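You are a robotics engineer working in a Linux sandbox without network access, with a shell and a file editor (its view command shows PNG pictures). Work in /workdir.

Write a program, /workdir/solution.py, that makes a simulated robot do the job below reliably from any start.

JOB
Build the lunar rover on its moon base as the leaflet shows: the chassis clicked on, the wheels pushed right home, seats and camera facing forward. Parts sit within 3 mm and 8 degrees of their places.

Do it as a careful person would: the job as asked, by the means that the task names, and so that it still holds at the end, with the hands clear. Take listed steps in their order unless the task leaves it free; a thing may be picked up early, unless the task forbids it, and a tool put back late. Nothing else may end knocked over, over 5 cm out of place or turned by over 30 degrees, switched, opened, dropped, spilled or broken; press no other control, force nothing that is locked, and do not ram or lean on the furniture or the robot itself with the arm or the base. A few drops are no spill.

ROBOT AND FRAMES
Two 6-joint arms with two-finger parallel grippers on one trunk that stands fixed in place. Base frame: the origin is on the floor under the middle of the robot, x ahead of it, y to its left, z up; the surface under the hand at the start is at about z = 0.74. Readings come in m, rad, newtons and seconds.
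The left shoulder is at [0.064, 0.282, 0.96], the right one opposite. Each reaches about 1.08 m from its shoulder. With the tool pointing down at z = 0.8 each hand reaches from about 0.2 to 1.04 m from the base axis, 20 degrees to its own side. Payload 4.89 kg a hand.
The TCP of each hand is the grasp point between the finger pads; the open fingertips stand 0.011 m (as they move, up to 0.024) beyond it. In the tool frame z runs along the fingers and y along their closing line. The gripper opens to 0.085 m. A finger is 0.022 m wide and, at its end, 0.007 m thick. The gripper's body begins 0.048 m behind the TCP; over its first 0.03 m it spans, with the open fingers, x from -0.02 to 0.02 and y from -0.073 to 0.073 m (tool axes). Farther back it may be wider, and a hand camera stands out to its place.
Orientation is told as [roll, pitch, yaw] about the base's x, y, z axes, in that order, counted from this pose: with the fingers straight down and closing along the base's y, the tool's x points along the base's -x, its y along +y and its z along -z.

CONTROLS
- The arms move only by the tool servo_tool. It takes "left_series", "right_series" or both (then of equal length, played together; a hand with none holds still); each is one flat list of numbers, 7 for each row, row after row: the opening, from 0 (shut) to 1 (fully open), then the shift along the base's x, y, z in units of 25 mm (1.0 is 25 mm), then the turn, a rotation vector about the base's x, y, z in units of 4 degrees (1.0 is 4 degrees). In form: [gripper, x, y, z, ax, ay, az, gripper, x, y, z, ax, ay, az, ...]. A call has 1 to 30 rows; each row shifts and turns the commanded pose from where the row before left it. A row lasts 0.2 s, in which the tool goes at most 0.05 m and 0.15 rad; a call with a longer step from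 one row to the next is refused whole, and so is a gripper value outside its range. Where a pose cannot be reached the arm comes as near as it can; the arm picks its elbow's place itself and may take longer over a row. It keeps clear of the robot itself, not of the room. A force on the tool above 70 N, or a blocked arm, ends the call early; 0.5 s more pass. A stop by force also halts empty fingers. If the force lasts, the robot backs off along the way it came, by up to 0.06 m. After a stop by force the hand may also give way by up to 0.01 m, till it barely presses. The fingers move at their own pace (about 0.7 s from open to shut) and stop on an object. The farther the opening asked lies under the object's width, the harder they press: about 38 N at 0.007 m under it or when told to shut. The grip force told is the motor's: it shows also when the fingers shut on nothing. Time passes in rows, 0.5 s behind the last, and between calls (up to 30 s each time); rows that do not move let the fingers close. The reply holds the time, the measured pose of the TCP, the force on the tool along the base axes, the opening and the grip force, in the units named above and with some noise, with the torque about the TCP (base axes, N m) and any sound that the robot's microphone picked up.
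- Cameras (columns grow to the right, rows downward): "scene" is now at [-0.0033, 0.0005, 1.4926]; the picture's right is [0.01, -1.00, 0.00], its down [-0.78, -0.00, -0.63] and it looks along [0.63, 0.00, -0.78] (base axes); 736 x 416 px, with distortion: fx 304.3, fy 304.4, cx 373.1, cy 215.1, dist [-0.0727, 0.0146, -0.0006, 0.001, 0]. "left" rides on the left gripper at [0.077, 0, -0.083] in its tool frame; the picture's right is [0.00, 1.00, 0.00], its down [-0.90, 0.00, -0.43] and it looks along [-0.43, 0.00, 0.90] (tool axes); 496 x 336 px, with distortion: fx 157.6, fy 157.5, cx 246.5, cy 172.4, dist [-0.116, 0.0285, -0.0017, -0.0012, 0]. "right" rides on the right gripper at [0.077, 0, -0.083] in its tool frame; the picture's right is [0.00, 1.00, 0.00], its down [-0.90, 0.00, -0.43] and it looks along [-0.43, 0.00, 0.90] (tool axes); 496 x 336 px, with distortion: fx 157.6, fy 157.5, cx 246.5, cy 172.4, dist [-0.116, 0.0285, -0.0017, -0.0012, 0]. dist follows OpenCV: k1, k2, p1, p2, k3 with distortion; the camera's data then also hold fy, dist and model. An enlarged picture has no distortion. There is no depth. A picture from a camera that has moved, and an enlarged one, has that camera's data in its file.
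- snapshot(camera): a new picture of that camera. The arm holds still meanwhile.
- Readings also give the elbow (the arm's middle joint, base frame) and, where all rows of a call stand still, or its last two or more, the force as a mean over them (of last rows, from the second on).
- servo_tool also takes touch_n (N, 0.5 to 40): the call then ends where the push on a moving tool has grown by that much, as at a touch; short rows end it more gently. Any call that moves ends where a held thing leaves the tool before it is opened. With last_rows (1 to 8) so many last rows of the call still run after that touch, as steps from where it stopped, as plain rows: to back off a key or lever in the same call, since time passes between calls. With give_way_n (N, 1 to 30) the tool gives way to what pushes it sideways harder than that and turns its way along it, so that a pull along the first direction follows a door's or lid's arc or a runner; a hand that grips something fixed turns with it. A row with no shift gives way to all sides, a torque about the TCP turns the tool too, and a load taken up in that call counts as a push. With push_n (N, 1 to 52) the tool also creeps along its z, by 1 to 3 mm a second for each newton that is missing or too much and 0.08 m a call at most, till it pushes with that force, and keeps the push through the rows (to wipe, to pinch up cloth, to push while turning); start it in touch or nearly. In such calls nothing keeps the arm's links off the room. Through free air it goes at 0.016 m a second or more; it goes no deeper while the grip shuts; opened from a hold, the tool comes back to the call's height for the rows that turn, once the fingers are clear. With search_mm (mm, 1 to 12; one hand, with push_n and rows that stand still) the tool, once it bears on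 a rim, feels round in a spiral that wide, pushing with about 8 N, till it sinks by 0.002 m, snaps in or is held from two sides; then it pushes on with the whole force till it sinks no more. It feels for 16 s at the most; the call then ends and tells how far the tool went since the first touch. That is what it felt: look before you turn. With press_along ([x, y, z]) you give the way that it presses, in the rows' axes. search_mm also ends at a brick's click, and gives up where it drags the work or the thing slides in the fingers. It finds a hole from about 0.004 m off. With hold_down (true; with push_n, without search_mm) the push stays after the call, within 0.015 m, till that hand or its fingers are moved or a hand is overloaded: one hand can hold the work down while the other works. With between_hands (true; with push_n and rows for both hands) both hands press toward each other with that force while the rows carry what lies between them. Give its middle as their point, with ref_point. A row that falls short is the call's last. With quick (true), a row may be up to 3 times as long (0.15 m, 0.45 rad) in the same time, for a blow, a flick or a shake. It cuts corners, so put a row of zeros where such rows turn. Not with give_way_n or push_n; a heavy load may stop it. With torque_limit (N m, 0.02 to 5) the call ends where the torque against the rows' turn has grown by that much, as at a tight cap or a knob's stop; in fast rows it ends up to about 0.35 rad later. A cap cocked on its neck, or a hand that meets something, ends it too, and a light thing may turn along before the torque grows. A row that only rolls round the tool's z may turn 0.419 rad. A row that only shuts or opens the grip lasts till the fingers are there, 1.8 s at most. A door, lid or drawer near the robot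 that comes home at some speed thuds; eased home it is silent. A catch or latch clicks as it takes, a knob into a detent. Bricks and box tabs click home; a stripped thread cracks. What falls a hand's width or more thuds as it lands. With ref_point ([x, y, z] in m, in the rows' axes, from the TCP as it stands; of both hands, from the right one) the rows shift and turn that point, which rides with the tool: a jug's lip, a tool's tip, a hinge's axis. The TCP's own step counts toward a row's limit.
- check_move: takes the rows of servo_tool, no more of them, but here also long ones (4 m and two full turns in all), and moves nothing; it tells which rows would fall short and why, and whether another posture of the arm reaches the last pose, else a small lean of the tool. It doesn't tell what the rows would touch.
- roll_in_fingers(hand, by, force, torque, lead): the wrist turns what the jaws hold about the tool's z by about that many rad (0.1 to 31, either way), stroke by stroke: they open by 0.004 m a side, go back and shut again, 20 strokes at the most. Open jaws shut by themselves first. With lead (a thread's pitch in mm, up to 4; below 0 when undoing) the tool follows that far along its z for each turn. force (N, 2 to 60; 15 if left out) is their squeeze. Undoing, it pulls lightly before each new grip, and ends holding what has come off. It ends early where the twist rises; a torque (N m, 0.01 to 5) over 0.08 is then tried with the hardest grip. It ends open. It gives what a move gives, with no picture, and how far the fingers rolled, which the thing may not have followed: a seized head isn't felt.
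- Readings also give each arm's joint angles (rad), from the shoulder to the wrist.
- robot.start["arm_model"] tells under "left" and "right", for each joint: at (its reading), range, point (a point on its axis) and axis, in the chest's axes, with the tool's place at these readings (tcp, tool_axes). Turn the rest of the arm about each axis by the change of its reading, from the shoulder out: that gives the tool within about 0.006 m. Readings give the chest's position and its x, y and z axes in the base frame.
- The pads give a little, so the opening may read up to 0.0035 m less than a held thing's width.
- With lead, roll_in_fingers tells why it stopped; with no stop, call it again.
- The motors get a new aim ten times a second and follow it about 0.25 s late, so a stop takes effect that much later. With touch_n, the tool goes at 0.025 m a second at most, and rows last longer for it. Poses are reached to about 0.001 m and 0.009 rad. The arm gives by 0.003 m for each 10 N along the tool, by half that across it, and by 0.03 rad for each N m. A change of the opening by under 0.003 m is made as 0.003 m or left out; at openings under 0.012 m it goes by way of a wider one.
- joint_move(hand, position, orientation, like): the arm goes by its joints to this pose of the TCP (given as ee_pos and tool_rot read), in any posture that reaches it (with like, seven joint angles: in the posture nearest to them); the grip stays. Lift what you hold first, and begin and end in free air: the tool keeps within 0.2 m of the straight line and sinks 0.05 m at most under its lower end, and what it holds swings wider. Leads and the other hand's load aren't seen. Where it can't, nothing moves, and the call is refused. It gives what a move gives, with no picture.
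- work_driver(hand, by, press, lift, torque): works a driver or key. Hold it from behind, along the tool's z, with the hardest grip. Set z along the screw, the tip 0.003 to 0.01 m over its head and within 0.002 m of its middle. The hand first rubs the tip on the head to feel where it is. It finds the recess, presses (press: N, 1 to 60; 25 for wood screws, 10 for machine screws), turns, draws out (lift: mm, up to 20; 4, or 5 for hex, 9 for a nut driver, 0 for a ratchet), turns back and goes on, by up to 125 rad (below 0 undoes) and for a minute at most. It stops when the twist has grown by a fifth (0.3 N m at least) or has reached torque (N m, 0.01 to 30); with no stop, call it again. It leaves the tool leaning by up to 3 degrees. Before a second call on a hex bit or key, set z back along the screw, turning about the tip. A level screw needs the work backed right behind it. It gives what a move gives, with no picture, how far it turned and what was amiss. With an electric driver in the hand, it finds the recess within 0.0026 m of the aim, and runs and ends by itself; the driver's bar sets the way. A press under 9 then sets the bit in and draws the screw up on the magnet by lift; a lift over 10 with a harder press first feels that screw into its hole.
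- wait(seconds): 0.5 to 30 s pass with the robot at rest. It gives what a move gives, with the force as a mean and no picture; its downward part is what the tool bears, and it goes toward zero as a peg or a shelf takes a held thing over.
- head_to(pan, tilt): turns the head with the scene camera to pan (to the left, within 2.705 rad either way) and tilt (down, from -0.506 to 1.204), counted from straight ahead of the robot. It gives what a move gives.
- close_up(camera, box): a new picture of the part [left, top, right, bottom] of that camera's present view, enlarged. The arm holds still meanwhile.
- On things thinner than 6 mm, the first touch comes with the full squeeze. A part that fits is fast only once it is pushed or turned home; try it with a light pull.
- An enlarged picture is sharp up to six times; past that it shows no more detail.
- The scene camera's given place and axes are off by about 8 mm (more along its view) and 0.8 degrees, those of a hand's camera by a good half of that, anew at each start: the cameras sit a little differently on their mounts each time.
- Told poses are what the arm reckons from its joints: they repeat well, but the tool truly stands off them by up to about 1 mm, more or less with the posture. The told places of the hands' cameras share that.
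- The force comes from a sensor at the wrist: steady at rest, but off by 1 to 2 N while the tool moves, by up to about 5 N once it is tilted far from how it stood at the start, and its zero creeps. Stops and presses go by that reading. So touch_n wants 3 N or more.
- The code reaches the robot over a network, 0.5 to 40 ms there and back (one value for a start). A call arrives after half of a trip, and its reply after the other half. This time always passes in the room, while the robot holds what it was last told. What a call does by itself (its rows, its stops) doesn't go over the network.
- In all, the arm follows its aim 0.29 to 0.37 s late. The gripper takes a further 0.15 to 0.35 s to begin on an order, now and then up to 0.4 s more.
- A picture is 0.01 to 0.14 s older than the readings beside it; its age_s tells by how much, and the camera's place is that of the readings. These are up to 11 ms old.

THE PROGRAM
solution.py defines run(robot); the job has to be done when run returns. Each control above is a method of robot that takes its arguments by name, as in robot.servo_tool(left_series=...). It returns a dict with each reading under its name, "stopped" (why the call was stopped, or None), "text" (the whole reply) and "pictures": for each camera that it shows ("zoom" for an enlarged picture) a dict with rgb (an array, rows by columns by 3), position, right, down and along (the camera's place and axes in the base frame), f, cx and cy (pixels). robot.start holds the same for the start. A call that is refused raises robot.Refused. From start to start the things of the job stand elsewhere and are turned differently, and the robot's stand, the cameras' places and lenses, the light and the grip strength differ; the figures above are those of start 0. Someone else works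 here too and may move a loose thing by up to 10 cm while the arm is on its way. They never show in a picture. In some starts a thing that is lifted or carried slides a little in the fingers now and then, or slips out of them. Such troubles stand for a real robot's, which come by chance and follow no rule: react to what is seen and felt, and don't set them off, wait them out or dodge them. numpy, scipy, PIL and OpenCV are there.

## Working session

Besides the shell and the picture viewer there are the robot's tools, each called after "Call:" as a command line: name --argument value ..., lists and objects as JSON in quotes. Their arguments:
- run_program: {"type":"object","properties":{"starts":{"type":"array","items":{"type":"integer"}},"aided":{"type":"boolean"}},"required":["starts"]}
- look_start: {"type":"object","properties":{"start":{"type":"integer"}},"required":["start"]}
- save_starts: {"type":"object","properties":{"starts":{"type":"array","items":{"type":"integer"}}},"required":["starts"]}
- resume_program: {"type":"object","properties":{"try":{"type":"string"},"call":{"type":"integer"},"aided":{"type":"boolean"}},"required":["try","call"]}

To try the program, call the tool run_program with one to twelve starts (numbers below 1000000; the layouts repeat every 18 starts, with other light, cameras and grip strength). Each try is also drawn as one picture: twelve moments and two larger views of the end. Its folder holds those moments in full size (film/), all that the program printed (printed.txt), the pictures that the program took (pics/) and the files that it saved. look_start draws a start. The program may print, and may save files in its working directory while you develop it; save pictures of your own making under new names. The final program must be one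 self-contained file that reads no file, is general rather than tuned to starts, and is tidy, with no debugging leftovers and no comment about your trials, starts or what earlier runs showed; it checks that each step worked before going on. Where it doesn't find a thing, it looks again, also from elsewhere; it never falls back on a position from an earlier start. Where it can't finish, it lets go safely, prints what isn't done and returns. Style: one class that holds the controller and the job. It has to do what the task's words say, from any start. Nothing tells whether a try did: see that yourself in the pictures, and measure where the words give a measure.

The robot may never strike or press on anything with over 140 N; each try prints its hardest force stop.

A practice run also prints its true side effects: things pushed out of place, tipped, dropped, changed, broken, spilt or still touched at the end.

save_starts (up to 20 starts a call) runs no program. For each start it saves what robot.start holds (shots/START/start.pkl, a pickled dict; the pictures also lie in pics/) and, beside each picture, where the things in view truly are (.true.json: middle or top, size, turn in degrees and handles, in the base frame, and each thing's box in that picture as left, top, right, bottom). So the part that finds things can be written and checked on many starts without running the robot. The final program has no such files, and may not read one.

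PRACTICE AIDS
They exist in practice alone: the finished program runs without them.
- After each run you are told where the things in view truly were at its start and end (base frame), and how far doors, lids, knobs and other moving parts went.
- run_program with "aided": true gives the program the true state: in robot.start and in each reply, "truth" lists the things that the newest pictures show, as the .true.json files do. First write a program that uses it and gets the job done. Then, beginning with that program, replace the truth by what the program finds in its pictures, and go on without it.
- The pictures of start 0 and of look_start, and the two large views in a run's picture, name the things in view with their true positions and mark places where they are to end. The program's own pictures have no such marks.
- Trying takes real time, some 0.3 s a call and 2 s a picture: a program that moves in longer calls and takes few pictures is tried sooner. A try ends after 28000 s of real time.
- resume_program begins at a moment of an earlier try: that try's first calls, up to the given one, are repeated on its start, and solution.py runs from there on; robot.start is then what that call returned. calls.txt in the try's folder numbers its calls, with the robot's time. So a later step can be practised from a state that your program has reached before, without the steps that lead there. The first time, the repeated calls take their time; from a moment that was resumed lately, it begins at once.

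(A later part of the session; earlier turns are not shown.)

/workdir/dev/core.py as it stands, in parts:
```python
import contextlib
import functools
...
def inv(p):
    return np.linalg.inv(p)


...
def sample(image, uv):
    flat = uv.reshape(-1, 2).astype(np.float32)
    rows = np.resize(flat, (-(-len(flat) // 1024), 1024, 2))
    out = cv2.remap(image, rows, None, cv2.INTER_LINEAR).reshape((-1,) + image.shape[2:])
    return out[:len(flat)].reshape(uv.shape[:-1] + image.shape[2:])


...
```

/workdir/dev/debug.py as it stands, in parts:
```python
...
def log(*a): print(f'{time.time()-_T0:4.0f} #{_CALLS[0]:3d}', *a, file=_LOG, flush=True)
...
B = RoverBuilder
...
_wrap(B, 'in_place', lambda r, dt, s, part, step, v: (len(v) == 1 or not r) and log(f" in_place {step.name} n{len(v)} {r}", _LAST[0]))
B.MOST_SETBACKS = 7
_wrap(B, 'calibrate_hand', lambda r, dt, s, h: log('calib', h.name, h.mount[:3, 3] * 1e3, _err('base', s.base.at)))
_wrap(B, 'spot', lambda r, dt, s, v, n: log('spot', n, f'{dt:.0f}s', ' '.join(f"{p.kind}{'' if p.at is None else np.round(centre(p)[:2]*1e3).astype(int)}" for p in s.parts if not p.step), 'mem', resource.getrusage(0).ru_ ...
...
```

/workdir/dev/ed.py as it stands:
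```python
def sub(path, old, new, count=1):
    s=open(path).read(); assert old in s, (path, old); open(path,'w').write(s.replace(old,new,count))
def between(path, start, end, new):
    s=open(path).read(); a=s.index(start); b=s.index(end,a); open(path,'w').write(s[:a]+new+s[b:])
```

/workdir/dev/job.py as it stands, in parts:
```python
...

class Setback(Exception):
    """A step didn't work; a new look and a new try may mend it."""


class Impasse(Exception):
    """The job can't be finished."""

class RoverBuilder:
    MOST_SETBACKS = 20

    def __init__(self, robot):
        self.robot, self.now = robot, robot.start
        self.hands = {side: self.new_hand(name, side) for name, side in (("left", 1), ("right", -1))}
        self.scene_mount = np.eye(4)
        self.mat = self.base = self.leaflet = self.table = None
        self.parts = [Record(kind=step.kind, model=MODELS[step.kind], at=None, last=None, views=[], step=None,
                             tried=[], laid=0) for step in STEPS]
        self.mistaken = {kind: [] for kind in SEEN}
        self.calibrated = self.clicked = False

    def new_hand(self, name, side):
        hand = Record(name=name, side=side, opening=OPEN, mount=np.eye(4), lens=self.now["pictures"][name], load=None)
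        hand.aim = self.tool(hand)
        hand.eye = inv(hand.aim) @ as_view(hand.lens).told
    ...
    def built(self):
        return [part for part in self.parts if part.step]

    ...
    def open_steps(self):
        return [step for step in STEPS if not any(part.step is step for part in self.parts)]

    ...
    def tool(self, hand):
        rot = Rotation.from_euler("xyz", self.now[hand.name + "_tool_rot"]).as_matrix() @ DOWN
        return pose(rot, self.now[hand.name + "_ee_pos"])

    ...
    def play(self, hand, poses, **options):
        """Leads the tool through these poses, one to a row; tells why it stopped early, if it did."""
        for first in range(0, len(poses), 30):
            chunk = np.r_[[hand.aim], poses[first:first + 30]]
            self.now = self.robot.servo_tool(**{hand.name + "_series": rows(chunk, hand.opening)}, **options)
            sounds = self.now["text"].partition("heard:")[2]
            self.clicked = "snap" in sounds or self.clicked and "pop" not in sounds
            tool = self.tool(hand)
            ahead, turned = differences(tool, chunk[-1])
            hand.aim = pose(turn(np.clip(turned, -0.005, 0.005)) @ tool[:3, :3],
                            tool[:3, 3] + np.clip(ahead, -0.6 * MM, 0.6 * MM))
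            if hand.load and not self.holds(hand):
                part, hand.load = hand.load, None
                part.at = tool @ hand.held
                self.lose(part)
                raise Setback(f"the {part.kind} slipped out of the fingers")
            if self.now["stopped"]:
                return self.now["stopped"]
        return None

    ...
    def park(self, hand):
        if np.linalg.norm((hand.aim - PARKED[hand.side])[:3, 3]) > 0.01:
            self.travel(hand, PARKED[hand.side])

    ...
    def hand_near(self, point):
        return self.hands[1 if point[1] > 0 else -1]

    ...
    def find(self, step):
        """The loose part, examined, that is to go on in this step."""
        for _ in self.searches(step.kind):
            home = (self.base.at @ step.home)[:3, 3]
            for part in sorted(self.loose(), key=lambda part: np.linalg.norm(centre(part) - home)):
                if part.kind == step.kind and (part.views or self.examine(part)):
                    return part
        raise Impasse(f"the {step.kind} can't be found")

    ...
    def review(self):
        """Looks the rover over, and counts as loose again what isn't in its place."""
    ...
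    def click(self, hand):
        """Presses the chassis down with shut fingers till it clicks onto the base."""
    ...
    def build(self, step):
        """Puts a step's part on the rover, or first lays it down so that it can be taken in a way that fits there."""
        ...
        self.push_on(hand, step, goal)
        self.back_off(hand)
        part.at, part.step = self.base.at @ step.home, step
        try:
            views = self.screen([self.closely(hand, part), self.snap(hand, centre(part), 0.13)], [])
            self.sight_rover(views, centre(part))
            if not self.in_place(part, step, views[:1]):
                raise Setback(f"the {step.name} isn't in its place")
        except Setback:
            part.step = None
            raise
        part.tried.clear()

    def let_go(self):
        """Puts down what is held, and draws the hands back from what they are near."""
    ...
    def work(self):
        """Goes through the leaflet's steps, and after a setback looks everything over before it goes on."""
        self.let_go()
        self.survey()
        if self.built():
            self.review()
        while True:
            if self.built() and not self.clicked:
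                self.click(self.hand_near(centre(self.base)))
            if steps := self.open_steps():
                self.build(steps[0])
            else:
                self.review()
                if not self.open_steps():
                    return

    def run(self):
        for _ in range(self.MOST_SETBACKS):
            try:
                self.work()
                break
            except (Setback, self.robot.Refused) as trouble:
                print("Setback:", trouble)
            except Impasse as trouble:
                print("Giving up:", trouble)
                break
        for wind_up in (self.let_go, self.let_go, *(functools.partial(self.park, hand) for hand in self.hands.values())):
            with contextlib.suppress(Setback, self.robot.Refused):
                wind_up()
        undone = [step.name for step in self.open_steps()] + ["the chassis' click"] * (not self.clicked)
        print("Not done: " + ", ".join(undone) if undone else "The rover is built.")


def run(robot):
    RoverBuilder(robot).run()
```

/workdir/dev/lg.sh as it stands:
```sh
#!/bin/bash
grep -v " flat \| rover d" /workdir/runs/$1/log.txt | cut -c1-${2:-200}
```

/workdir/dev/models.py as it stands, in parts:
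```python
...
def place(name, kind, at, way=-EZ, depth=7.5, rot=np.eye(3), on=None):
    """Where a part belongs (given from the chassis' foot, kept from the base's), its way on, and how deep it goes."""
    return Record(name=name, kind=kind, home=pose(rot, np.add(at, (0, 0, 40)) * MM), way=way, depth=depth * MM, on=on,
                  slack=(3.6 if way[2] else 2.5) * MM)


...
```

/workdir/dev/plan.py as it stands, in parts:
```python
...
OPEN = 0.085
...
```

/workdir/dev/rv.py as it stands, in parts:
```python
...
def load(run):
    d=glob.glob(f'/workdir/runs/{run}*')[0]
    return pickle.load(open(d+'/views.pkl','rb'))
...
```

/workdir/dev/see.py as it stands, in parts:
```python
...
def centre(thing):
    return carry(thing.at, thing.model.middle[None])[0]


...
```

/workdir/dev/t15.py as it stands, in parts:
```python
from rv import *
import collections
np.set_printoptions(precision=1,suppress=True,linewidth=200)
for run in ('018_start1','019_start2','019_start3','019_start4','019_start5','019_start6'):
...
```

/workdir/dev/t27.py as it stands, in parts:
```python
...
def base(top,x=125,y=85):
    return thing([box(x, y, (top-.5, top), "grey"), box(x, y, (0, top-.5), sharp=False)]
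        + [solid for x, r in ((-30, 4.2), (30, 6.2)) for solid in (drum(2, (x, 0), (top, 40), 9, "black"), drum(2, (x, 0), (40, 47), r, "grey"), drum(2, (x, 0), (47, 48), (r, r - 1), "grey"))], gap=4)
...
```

```bash
cd /workdir/dev && mkdir -p old/v025 && cp core.py find.py models.py plan.py see.py job.py debug.py old/v025/ && cat > /tmp/e.py <<'E'
from ed import *
import re
between('job.py','class Setback(Exception):','    def __init__(self, robot):','''class RoverBuilder:
    """Builds the rover step by step: it finds each part, grips it gently, pushes it home and checks its place."""

    TRIES = 8

    class Setback(Exception):
        """A step didn't work; a new look and a new try may mend it."""

''')
s=open('job.py').read()
s=s.replace('raise Impasse(','raise Setback(').replace('raise Setback(','raise self.Setback(').replace('except Setback:','except self.Setback:')
open('job.py','w').write(s)
between('job.py','''        while True:
            if self.built() and not self.clicked:''','def run(robot):','''        while True:
            if self.built() and not self.clicked:
                self.click(self.hand_near(centre(self.base)))
            if not self.open_steps():
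                break
            self.build(self.open_steps()[0])
        self.review()
        if self.open_steps():
            raise self.Setback(f"the {self.open_steps()[0].name} has left its place")

    def run(self):
        """Works till the rover is built or one step has failed too often; then clears the hands and reports."""
        troubles, setbacks = (self.Setback, self.robot.Refused, ValueError), collections.Counter()
        while self.TRIES not in setbacks.values():
            try:
                self.work()
                break
            except troubles as trouble:
                print("Setback:", trouble)
                setbacks[len(self.built())] += 1
        for _ in range(3):
            with contextlib.suppress(*troubles):
                self.let_go()
                for hand in self.hands.values():
                    self.park(hand)
                break
        undone = [step.name for step in self.open_steps()] + ["the chassis' click"] * (not self.clicked)
        print("Not done: " + ", ".join(undone) if undone else "The rover is built.")


''')
sub('core.py','import contextlib','import collections\nimport contextlib')
sub('debug.py','B.MOST_SETBACKS = 7\n','B.TRIES = 5\n')
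E
PYTHONPATH=. python /tmp/e.py && cat > drop.py <<'E'
import random as _random
_R = _random.Random(); _DROP = set(_R.sample(['wheel','seat','console','chest','camera','battery','roof','mast','dish'], 4)); _ARMED = [False]
log('will drop', _DROP)
_p2 = B.play; _t2 = B.travel
def _travel(s, hand, goal):
    _ARMED[0] = bool(hand.load) and hand.load.kind in _DROP
    try: return _t2(s, hand, goal)
    finally: _ARMED[0] = False
def _play2(s, hand, poses, **o):
    if _ARMED[0] and hand.load and len(poses) > 3:
        _ARMED[0] = False; _DROP.discard(hand.load.kind)
        k = _R.choice([_R.randint(1, 5), _R.randint(1, len(poses))]); _p2(s, hand, poses[:k], **o)
        at = s.tool(hand) @ hand.held
        log('SETBACK-DROP', hand.load.kind, k, len(poses), at[:3, 3] * 1e3, 'in base', (inv(s.base.at) @ at)[:3, 3] * 1e3)
        s.robot.servo_tool(**{hand.name + '_series': [min(1, (hand.opening + .009) / OPEN), 0, 0, 0, 0, 0, 0] * 3})
        return _p2(s, hand, [hand.aim] * 3)
    return _p2(s, hand, poses, **o)
B.travel = _travel; B.play = _play2
E
python build.py debug drop
```

```text
1772 lines
```

Call:
run_program --starts '[118,119,120,122,123,124]' --aided true

```text
start 118: the program ran to its end; ended at 1550 s after 928 calls; force stops 0; side effects: none; picture: runs/026_start118/film.png
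truly, at the start (base frame, m): moon base middle [0.665, -0.02, 0.772], turned 7.0 degrees; rover wheel middle [0.535, -0.274, 0.772], turned -89.0 degrees; rover wheel middle [0.595, -0.273, 0.772], turned -89.0 degrees; rover wheel middle [0.536, -0.374, 0.772], turned -89.0 degrees; rover wheel middle [0.596, -0.373, 0.772], turned -89.0 degrees; rover seat middle [0.608, 0.274, 0.767], turned -54.0 degrees; rover seat middle [0.551, 0.302, 0.767], turned 55.0 degrees; control console middle [0.545, 0.246, 0.763], turned -32.0 degrees; sample chest middle [0.627, 0.31, 0.758], turned 131.0 degrees; rover camera middle [0.584, 0.122, 0.767], turned -83.0 degrees; battery block middle [0.489, 0.208, 0.763], turned -22.0 degrees; solar roof middle [0.492, -0.415, 0.755], turned 164.0 degrees; aerial mast middle [0.528, -0.195, 0.784], turned -96.0 degrees; aerial dish middle [0.731, -0.485, 0.757], turned -130.0 degrees; rover chassis middle [0.766, 0.246, 0.76], turned -158.0 degrees; rover board middle [0.647, -0.074, 0.748], turned -89.0 degrees
truly, at the end (base frame, m): moon base middle [0.665, -0.021, 0.772], turned 7.0 degrees; rover wheel middle [0.596, 0.014, 0.793], turned 7.0 degrees; rover wheel middle [0.607, -0.071, 0.793], turned 7.0 degrees; rover wheel middle [0.723, 0.03, 0.793], turned 7.0 degrees; rover wheel middle [0.734, -0.056, 0.793], turned 7.0 degrees; rover seat middle [0.676, -0.034, 0.819], turned 7.0 degrees; rover seat middle [0.672, -0.005, 0.819], turned 7.0 degrees; control console middle [0.643, -0.024, 0.815], turned 7.0 degrees; sample chest middle [0.61, -0.028, 0.81], turned -173.0 degrees; rover camera middle [0.573, -0.032, 0.819], turned 7.0 degrees; battery block middle [0.717, -0.014, 0.815], turned 7.0 degrees; solar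 roof middle [0.717, -0.014, 0.829], turned -173.0 degrees; aerial mast middle [0.752, -0.01, 0.836], turned -97.0 degrees; aerial dish middle [0.755, -0.014, 0.882], turned 176.0 degrees; rover chassis middle [0.665, -0.021, 0.8], turned 7.0 degrees
Setback: the chassis doesn't go home
Setback: the seat slipped out of the fingers
Setback: the chest slipped out of the fingers
Setback: the camera slipped out of the fingers
Setback: the dish slipped out of the fingers
Setback: the dish can't be gripped where it lies
Setback: the dish can't be gripped where it lies
Setback: the dish can't be gripped where it lies
Setback: the dish can't be gripped where it lies
Not done: dish

start 119: the program ran to its end; ended at 1917 s after 877 calls; force stops 0; side effects: none; picture: runs/026_start119/film.png
truly, at the start (base frame, m): moon base middle [0.732, -0.05, 0.772], turned -90.0 degrees; rover wheel middle [0.597, -0.249, 0.772], turned -90.0 degrees; rover wheel middle [0.657, -0.249, 0.772], turned -90.0 degrees; rover wheel middle [0.597, -0.349, 0.772], turned -90.0 degrees; rover wheel middle [0.657, -0.349, 0.772], turned -90.0 degrees; rover seat middle [0.643, 0.294, 0.767], turned 175.0 degrees; rover seat middle [0.583, 0.293, 0.767], turned -62.0 degrees; control console middle [0.583, 0.383, 0.751], turned 83.0 degrees; sample chest middle [0.611, 0.237, 0.758], turned 45.0 degrees; rover camera middle [0.662, 0.143, 0.767], turned 15.0 degrees; battery block middle [0.857, 0.044, 0.763], turned -28.0 degrees; solar roof middle [0.541, -0.24, 0.752], turned -170.0 degrees; aerial mast middle [0.751, -0.415, 0.784], turned -5.0 degrees; aerial dish middle [0.599, -0.439, 0.763], turned -135.0 degrees; rover chassis middle [0.772, 0.22,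 0.76], turned -87.0 degrees; rover board middle [0.712, -0.05, 0.748], turned -90.0 degrees
truly, at the end (base frame, m): moon base middle [0.732, -0.05, 0.772], turned -90.0 degrees; rover wheel middle [0.688, 0.014, 0.793], turned -90.0 degrees; rover wheel middle [0.762, -0.766, 0.757], turned 90.0 degrees; rover wheel middle [0.689, -0.114, 0.793], turned -90.0 degrees; rover wheel middle [0.775, 0.014, 0.793], turned -90.0 degrees; rover seat middle [0.643, 0.294, 0.767], turned 175.0 degrees; rover seat middle [0.583, 0.293, 0.767], turned -62.0 degrees; control console middle [0.583, 0.383, 0.751], turned 83.0 degrees; sample chest middle [0.611, 0.237, 0.758], turned 45.0 degrees; rover camera middle [0.662, 0.143, 0.767], turned 15.0 degrees; battery block middle [0.857, 0.044, 0.763], turned -28.0 degrees; solar roof middle [0.54, -0.24, 0.752], turned -171.0 degrees; aerial mast middle [0.751, -0.415, 0.784], turned -5.0 degrees; aerial dish middle [0.599, -0.439, 0.763], turned -135.0 degrees; rover chassis middle [0.732, -0.05, 0.8], turned -90.0 degrees
Setback: the wheel slipped out of the fingers
Setback: the wheel isn't where it was
Setback: the wheel isn't where it was
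Setback: the wheel can't be found
Setback: the wheel can't be found
Setback: the wheel can't be gripped where it lies
Not done: rear right wheel, left seat, right seat, console, chest, camera, battery, roof, mast, dish

start 120: the program ran to its end; ended at 1505 s after 780 calls; force stops 0; side effects: none; picture: runs/026_start120/film.png
truly, at the start (base frame, m): moon base middle [0.732, 0.094, 0.772], turned 170.0 degrees; rover wheel middle [0.597, -0.149, 0.772], turned -90.0 degrees; rover wheel middle [0.657, -0.149, 0.772], turned -90.0 degrees; rover wheel middle [0.597, -0.249, 0.772], turned -90.0 degrees; rover wheel middle [0.657, -0.249, 0.772], turned -90.0 degrees; rover seat middle [0.637, 0.474, 0.752], turned 172.0 degrees; rover seat middle [0.584, 0.449, 0.767], turned -165.0 degrees; control console middle [0.696, 0.31, 0.763], turned -55.0 degrees; sample chest middle [0.57, 0.342, 0.758], turned 149.0 degrees; rover camera middle [0.651, 0.246, 0.767], turned -84.0 degrees; battery block middle [0.565, 0.244, 0.763], turned 176.0 degrees; solar roof middle [0.689, -0.07, 0.755], turned -130.0 degrees; aerial mast middle [0.538, -0.328, 0.776], turned -172.0 degrees; aerial dish middle [0.836, -0.223, 0.763], turned 154.0 degrees; rover chassis middle [0.781, 0.417, 0.76], turned -173.0 degrees; rover board middle [0.712, 0.05, 0.748], turned -90.0 degrees
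truly, at the end (base frame, m): moon base middle [0.732, 0.093, 0.772], turned 170.0 degrees; rover wheel middle [0.661, 0.061, 0.793], turned 169.0 degrees; rover wheel middle [0.803, 0.124, 0.793], turned -10.0 degrees; rover wheel middle [0.677, 0.147, 0.793], turned -10.0 degrees; rover wheel middle [0.787, 0.039, 0.793], turned -10.0 degrees; rover seat middle [0.72, 0.08, 0.819], turned 170.0 degrees; rover seat middle [0.726, 0.109, 0.819], turned 170.0 degrees; control console middle [0.737, 0.136, 0.783], turned -159.0 degrees; sample chest middle [0.57, 0.342, 0.758], turned 149.0 degrees; rover camera middle [0.651, 0.246, 0.767], turned -84.0 degrees; battery block middle [0.565, 0.244, 0.763], turned 176.0 degrees; solar roof middle [0.689, -0.07, 0.755], turned -130.0 degrees; aerial mast middle [0.538, -0.328, 0.776], turned -172.0 degrees; aerial dish middle [0.836, -0.223, 0.763], turned 154.0 degrees; rover chassis middle [0.732, 0.093, 0.8], turned 170.0 degrees
Setback: the wheel slipped out of the fingers
Setback: the console slipped out of the fingers
Setback: the console can't be gripped where it lies
Setback: the console isn't where it was
Setback: the console can't be gripped where it lies
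Setback: the console can't be gripped where it lies
Not done: console, chest, camera, battery, roof, mast, dish

start 122: the program ran to its end; ended at 1666 s after 938 calls; force stops 0; side effects: none; picture: runs/026_start122/film.png
truly, at the start (base frame, m): moon base middle [0.582, 0.0, 0.772], turned -90.0 degrees; rover wheel middle [0.447, -0.199, 0.772], turned -90.0 degrees; rover wheel middle [0.507, -0.199, 0.772], turned -90.0 degrees; rover wheel middle [0.447, -0.299, 0.772], turned -90.0 degrees; rover wheel middle [0.507, -0.299, 0.772], turned -90.0 degrees; rover seat middle [0.505, 0.415, 0.764], turned -146.0 degrees; rover seat middle [0.476, 0.362, 0.767], turned -2.0 degrees; control console middle [0.48, 0.283, 0.763], turned -21.0 degrees; sample chest middle [0.453, 0.416, 0.755], turned 149.0 degrees; rover camera middle [0.539, 0.152, 0.767], turned -4.0 degrees; battery block middle [0.472, 0.156, 0.763], turned 85.0 degrees; solar roof middle [0.395, 0.047, 0.753], turned -33.0 degrees; aerial mast middle [0.593, -0.288, 0.784], turned -180.0 degrees; aerial dish middle [0.541, -0.412, 0.757], turned 131.0 degrees; rover chassis middle [0.632, 0.303, 0.76], turned 67.0 degrees; rover board middle [0.562, 0.0, 0.748], turned -90.0 degrees
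truly, at the end (base frame, m): moon base middle [0.581, 0.0, 0.772], turned -90.0 degrees; rover wheel middle [0.625, 0.064, 0.793], turned -90.0 degrees; rover wheel middle [0.538, 0.064, 0.793], turned -90.0 degrees; rover wheel middle [0.625, -0.064, 0.793], turned -90.0 degrees; rover wheel middle [0.538, -0.064, 0.793], turned -90.0 degrees; rover seat middle [0.596, -0.009, 0.819], turned -91.0 degrees; rover seat middle [0.567, -0.009, 0.819], turned -90.0 degrees; control console middle [0.581, 0.022, 0.815], turned -90.0 degrees; sample chest middle [0.581, 0.054, 0.81], turned 91.0 degrees; rover camera middle [0.581, 0.092, 0.819], turned -90.0 degrees; battery block middle [0.581, -0.052, 0.815], turned 90.0 degrees; solar roof middle [0.581, -0.052, 0.829], turned -90.0 degrees; aerial mast middle [0.581, -0.088, 0.836], turned -72.0 degrees; aerial dish middle [0.581, -0.088, 0.877], turned 67.0 degrees; rover chassis middle [0.581, 0.0, 0.8], turned -90.0 degrees
Setback: the chassis isn't where it was
Setback: the seat isn't where it was
Setback: the chest slipped out of the fingers
Setback: the chest can't be gripped where it lies
Setback: the chest isn't where it was
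Setback: the camera slipped out of the fingers
Setback: the mast slipped out of the fingers
Setback: the dish slipped out of the fingers
The rover is built.

start 123: the program ran to its end; ended at 1126 s after 670 calls; force stops 0; side effects: none; picture: runs/026_start123/film.png
truly, at the start (base frame, m): moon base middle [0.557, -0.032, 0.772], turned 81.0 degrees; rover wheel middle [0.397, -0.249, 0.772], turned -90.0 degrees; rover wheel middle [0.457, -0.249, 0.772], turned -90.0 degrees; rover wheel middle [0.397, -0.349, 0.772], turned -90.0 degrees; rover wheel middle [0.457, -0.349, 0.772], turned -90.0 degrees; rover seat middle [0.448, 0.367, 0.759], turned -31.0 degrees; rover seat middle [0.394, 0.334, 0.767], turned -32.0 degrees; control console middle [0.512, 0.352, 0.763], turned 104.0 degrees; sample chest middle [0.446, 0.218, 0.758], turned -1.0 degrees; rover camera middle [0.45, 0.172, 0.767], turned -10.0 degrees; battery block middle [0.396, 0.105, 0.763], turned 7.0 degrees; solar roof middle [0.639, -0.36, 0.755], turned 52.0 degrees; aerial mast middle [0.382, -0.047, 0.784], turned -55.0 degrees; aerial dish middle [0.334, -0.175, 0.755], turned -60.0 degrees; rover chassis middle [0.572, 0.22, 0.76], turned -87.0 degrees; folded blue t-shirt middle [0.737, 0.54, 0.771], turned -89.0 degrees
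truly, at the end (base frame, m): moon base middle [0.555, -0.032, 0.772], turned 81.0 degrees; rover wheel middle [0.502, -0.088, 0.793], turned -99.0 degrees; rover wheel middle [0.587, -0.102, 0.793], turned -99.0 degrees; rover wheel middle [0.522, 0.038, 0.793], turned -99.0 degrees; rover wheel middle [0.607, 0.024, 0.793], turned -99.0 degrees; rover seat middle [0.541, -0.021, 0.819], turned 80.0 degrees; rover seat middle [0.57, -0.026, 0.819], turned 81.0 degrees; control console middle [0.551, -0.054, 0.815], turned 81.0 degrees; sample chest middle [0.546, -0.086, 0.81], turned -99.0 degrees; rover camera middle [0.54, -0.123, 0.819], turned 81.0 degrees; battery block middle [0.563, 0.019, 0.815], turned -99.0 degrees; solar roof middle [0.563, 0.019, 0.829], turned 81.0 degrees; aerial mast middle [0.569, 0.055, 0.836], turned -10.0 degrees; aerial dish middle [0.569, 0.055, 0.877], turned -24.0 degrees; rover chassis middle [0.555, -0.032, 0.8], turned 81.0 degrees
Setback: the wheel slipped out of the fingers
Setback: the chest slipped out of the fingers
Setback: the battery slipped out of the fingers
Setback: the roof slipped out of the fingers
The rover is built.

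start 124: the program ran to its end; ended at 1819 s after 928 calls; force stops 0; side effects: none; picture: runs/026_start124/film.png
truly, at the start (base frame, m): moon base middle [0.633, 0.034, 0.772], turned -90.0 degrees; rover wheel middle [0.498, -0.165, 0.772], turned -90.0 degrees; rover wheel middle [0.558, -0.165, 0.772], turned -90.0 degrees; rover wheel middle [0.499, -0.265, 0.772], turned -90.0 degrees; rover wheel middle [0.559, -0.265, 0.772], turned -90.0 degrees; rover seat middle [0.567, 0.384, 0.767], turned -82.0 degrees; rover seat middle [0.506, 0.449, 0.759], turned -107.0 degrees; control console middle [0.566, 0.452, 0.751], turned -91.0 degrees; sample chest middle [0.488, 0.327, 0.758], turned -56.0 degrees; rover camera middle [0.555, 0.206, 0.767], turned -128.0 degrees; battery block middle [0.439, 0.131, 0.76], turned -46.0 degrees; solar roof middle [0.535, -0.337, 0.755], turned -179.0 degrees; aerial mast middle [0.472, -0.339, 0.784], turned 6.0 degrees; aerial dish middle [0.619, -0.24, 0.763], turned 146.0 degrees; rover chassis middle [0.672, 0.304, 0.76], turned -87.0 degrees; rover board middle [0.613, 0.034, 0.748], turned -90.0 degrees
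truly, at the end (base frame, m): moon base middle [0.633, 0.034, 0.772], turned -90.0 degrees; rover wheel middle [0.676, 0.098, 0.793], turned -90.0 degrees; rover wheel middle [0.59, 0.098, 0.793], turned -90.0 degrees; rover wheel middle [0.675, -0.03, 0.793], turned -90.0 degrees; rover wheel middle [0.589, -0.03, 0.793], turned -90.0 degrees; rover seat middle [0.618, 0.025, 0.819], turned -90.0 degrees; rover seat middle [0.647, 0.025, 0.819], turned -90.0 degrees; control console middle [0.632, 0.056, 0.815], turned -89.0 degrees; sample chest middle [0.632, 0.089, 0.81], turned -90.0 degrees; rover camera middle [0.633, 0.127, 0.819], turned -90.0 degrees; battery block middle [0.498, -0.173, 0.765], turned -11.0 degrees; solar roof middle [0.535, -0.337, 0.755], turned -179.0 degrees; aerial mast middle [0.472, -0.339, 0.784], turned 6.0 degrees; aerial dish middle [0.619, -0.24, 0.763], turned 146.0 degrees; rover chassis middle [0.633, 0.034, 0.8], turned -90.0 degrees
Setback: the wheel slipped out of the fingers
Setback: the camera slipped out of the fingers
Setback: the battery slipped out of the fingers
Setback: the battery can't be gripped where it lies
Setback: the battery isn't where it was
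Setback: the battery can't be gripped where it lies
Setback: the battery can't be gripped where it lies
Not done: battery, roof, mast, dish
```

```bash
cd /workdir/dev; f() { ./lg.sh $1 ${4:-170} | sed 's/\[[-0-9.e]*, [-0-9.e]*, [-0-9.e]*\] 1//' | sed -n "/$2/,/$3/p"; }; f 026_start118 'STEP chassis' 'STEP front left' 140 | head -70
```

```text
  78 # 42 STEP chassis
  94 # 48  locate chassis n2 m0.70 lead0.17 T1 [766.39 245.06 760.2 ] err [ 0.4 -0.9  0.4] 3.0s
  94 # 48  plan chassis side1 ax1 c1.5 tilt 1/0 0.3s
  97 # 53  realign d[-0.1  0.1  0. ] s0.81 err [ 0.4 -0.7  0. ]
 101 # 58  realign d[0.1 0.1 0. ] s0.72 err [0.5 0.4 0. ]
 102 # 59  took chassis w55.9 f18.5
 110 # 64  held d[ 0.2 -0.   0.2] r-0.0 sup 0.72/0.75/0.81 err [-0.5 -1.4 -0.1]
 114 # 68  held d[-0.   0.1 -0. ] r0.0 sup 0.70/0.70/0.81 err [-0.9 -0.7  0.1]
 116 # 70   contact 4.5 [-0.3 -0.7  8.3] F [-0.3  0.   0.9]
 120 # 71   contact 6.5  [-0.4 -0.5  8.2] F [-0.5  0.4  7.2]
 123 # 74  held d[-0.1  0.  -0.1] r-0.0 sup 0.71/0.71/0.81 err [-0.8 -0.4  0.2]
 126 # 76   contact 4.5 [-2.2  0.1  8.5] F [-0.  -0.2  0.3]
 129 # 77   contact 6.5  [-2.2 -0.1  8.4] F [-0.   0.7  6.5]
 131 # 80  held d[-0.1  0.  -0.1] r-0.0 sup 0.71/0.71/0.82 err [-0.6 -0.9 -0.1]
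 134 # 82   contact 4.5 [1.8 0.6 8.6] F [-0.7  0.1  0.2]
 138 # 83   contact 6.5  [1.7 0.5 8.5] F [-1.3  1.3  6.5]
 140 # 86  held d[-0.   0.1 -0. ] r-0.0 sup 0.73/0.74/0.82 err [-0.7 -1.2  0.2]
 143 # 90   contact 4.5 [0.2 2.5 8.6] F [ 0.1 -0.4  1. ]
 147 # 91   contact 6.5  [-0.2  2.4  8.5] F [-0.5  0.6  5.7]
 149 # 94  held d[-0.1  0.  -0.1] r0.0 sup 0.70/0.70/0.82 err [-1.1 -1.3  0.1]
 153 # 98   contact 4.5 [ 0.  -2.   8.7] F [-0.3  0.9  0.6]
 156 # 99   contact 6.5  [ 0.4 -1.8  8.6] F [-1.2  0.9  6.9]
 158 #102  held d[-0. -0. -0.] r0.0 sup 0.69/0.70/0.81 err [-0.6 -0.2  0.2]
 160 #104   contact 4.5 [-2.1  2.6  8.8] F [ 0.  -0.7  0.8]
 163 #105   contact 6.5  [-1.6  2.4  8.5] F [-1.5  1.   6.2]
 165 #108  held d[-0.   0.1 -0. ] r0.0 sup 0.70/0.72/0.83 err [-0.5 -0.7 -0.5]
 168 #111   contact 4.5 [ 2.  -2.2  8.3] F [-0.5  0.3  0.4]
 171 #112   contact 6.5  [ 2.  -1.9  8.3] F [-1.6  0.4  6.4]
 173 #115  held d[-0.1  0.  -0.1] r-0.0 sup 0.71/0.71/0.83 err [-1.1 -0.6 -0.3]
 176 #118   contact 4.5 [-2.5 -1.9  8.7] F [-0.4 -0.2  0.2]
 180 #119   contact 6.5  [-2.3 -2.   8.4] F [-1.4  0.4  6.8]
 182 #122  held d[-0.1  0.  -0.1] r-0.0 sup 0.70/0.70/0.82 err [-0.5 -0.7 -0.3]
 185 #124   contact 4.5 [2.2 1.6 9. ] F [-0.  -0.4  0. ]
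 189 #125   contact 6.5  [2.5 2.2 8.7] F [-1.  -0.3  6.9]
 191 #128  held d[ 0. -0.  0.] r-0.0 sup 0.68/0.69/0.82 err [-0.1 -1.  -0.1]
 193 #130   contact 4.5 [-3.9 -0.4  8.6] F [ 0.1 -0.2 -0.1]
 196 #131   contact 6.5  [-3.9 -0.3  8.4] F [ 0.2 -1.2  6.8]
 199 #134  held d[-0.   0.1 -0. ] r-0.0 sup 0.70/0.71/0.81 err [-0.6 -0.7 -0.4]
 203 #137   contact 4.5 [3.4 0.7 8.8] F [-0.1  0.   0.2]
 206 #138   contact 6.5  [3.8 0.6 8.6] F [-0.2  0.3  4.3]
 207 #139 SETBACK Setback("the chassis doesn't go home") sup 0.863153443265031 ['build', 'push_on']
 213 #143   contact 4 [ -12.3 -164.7  -39.8] F [-1.   0.8  0.6]
 226 #161 spot () 0s chassis[ 679 -185] wheel[ 597 -276] wheel[ 599 -376] wheel[ 536 -277] wheel[ 538 -377] seat[605 273] seat[549 302] cons
 226 #161 STEP chassis
 236 #167  locate chassis n2 m0.76 lead0.20 T1 [ 680.11 -183.87  759.55] err [ 0.1 -0.9 -0.2] 5.2s
 244 #173  locate wheel n2 m0.65 lead0.31 T90 [ 594.53 -273.72  772.58] err [-0.5 -0.7  0.6] 2.5s
 251 #179  locate mast n2 m0.63 lead0.40 T0 [ 528.   -195.86  783.89] err [ 0.  -0.9  0.1] 1.5s
 251 #179  plan chassis side-1 ax1 c2.2 tilt 1/0 0.0s
 254 #182  realign d[0.1 0.1 0. ] s0.90 err [ 0.3 -0.7  0. ]
 257 #187  realign d[0.3 0.1 0.1] s0.87 err [ 0.6 -0.6  0.1]
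 259 #188  took chassis w55.9 f18.2
 263 #191  held d[-0. -0. -0.] r-0.0 sup 0.81/0.81/0.83 err [ 1.  -0.4 -0.1]
 267 #195  held d[-0.1 -0.  -0. ] r-0.0 sup 0.80/0.80/0.83 err [ 0.5 -0.5 -0.2]
 271 #197   contact 4.5 [0.1 0.1 1. ] F [ 0.1 -1.3  1.3]
 275 #198   contact 6.5  [0.2 0.1 0.7] F [-0.7 -2.   6.5]
 279 #204  in_place chassis n1 True [0.81 0.84 0.84 0.84 0.84 0.55]
 282 #208   contact 5 [-8.1 -0.4 12.1] F [ 0.3 -0.1  1.5]
 285 #209    > ['heard: snap']
 285 #209   contact 30 [-7.7 -0.4 10.4] F [-8.3 -3.  29.8]
 286 #212 STEP front left wheel
```

```bash
cd /workdir; wc -l dev/*.py | tail -60; ls
```

```text
    30 dev/_exp.py
    53 dev/ba.py
    10 dev/build.py
    15 dev/calib0.py
    26 dev/col.py
    28 dev/col2.py
   122 dev/collect1.py
   413 dev/core.py
     6 dev/data.py
    72 dev/debug.py
    18 dev/drop.py
    23 dev/e1.py
    23 dev/e2.py
    12 dev/e3.py
     4 dev/ed.py
   166 dev/find.py
    52 dev/geo.py
    63 dev/geo2.py
    53 dev/geo3.py
   582 dev/job.py
    30 dev/mkexp.py
   115 dev/models.py
    12 dev/mont.py
   246 dev/plan.py
    34 dev/rv.py
    30 dev/scenes.py
   156 dev/see.py
    26 dev/sm.py
    12 dev/t1.py
    30 dev/t10.py
    19 dev/t11.py
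    22 dev/t12.py
    25 dev/t13.py
     7 dev/t14.py
    15 dev/t15.py
     9 dev/t16.py
    39 dev/t17.py
    14 dev/t18.py
    19 dev/t19.py
    42 dev/t2.py
    13 dev/t20.py
    10 dev/t21.py
    36 dev/t22.py
    21 dev/t23.py
     7 dev/t24.py
    18 dev/t25.py
    24 dev/t26.py
    27 dev/t27.py
    11 dev/t3.py
    15 dev/t4.py
    30 dev/t5.py
    10 dev/t6.py
    43 dev/t7.py
    12 dev/t8.py
    10 dev/t9.py
    22 dev/ts.py
    14 dev/viz.py
    97 dev/xlib.py
  3093 total
dev
pics
runs
shots
solution.py
start0
```

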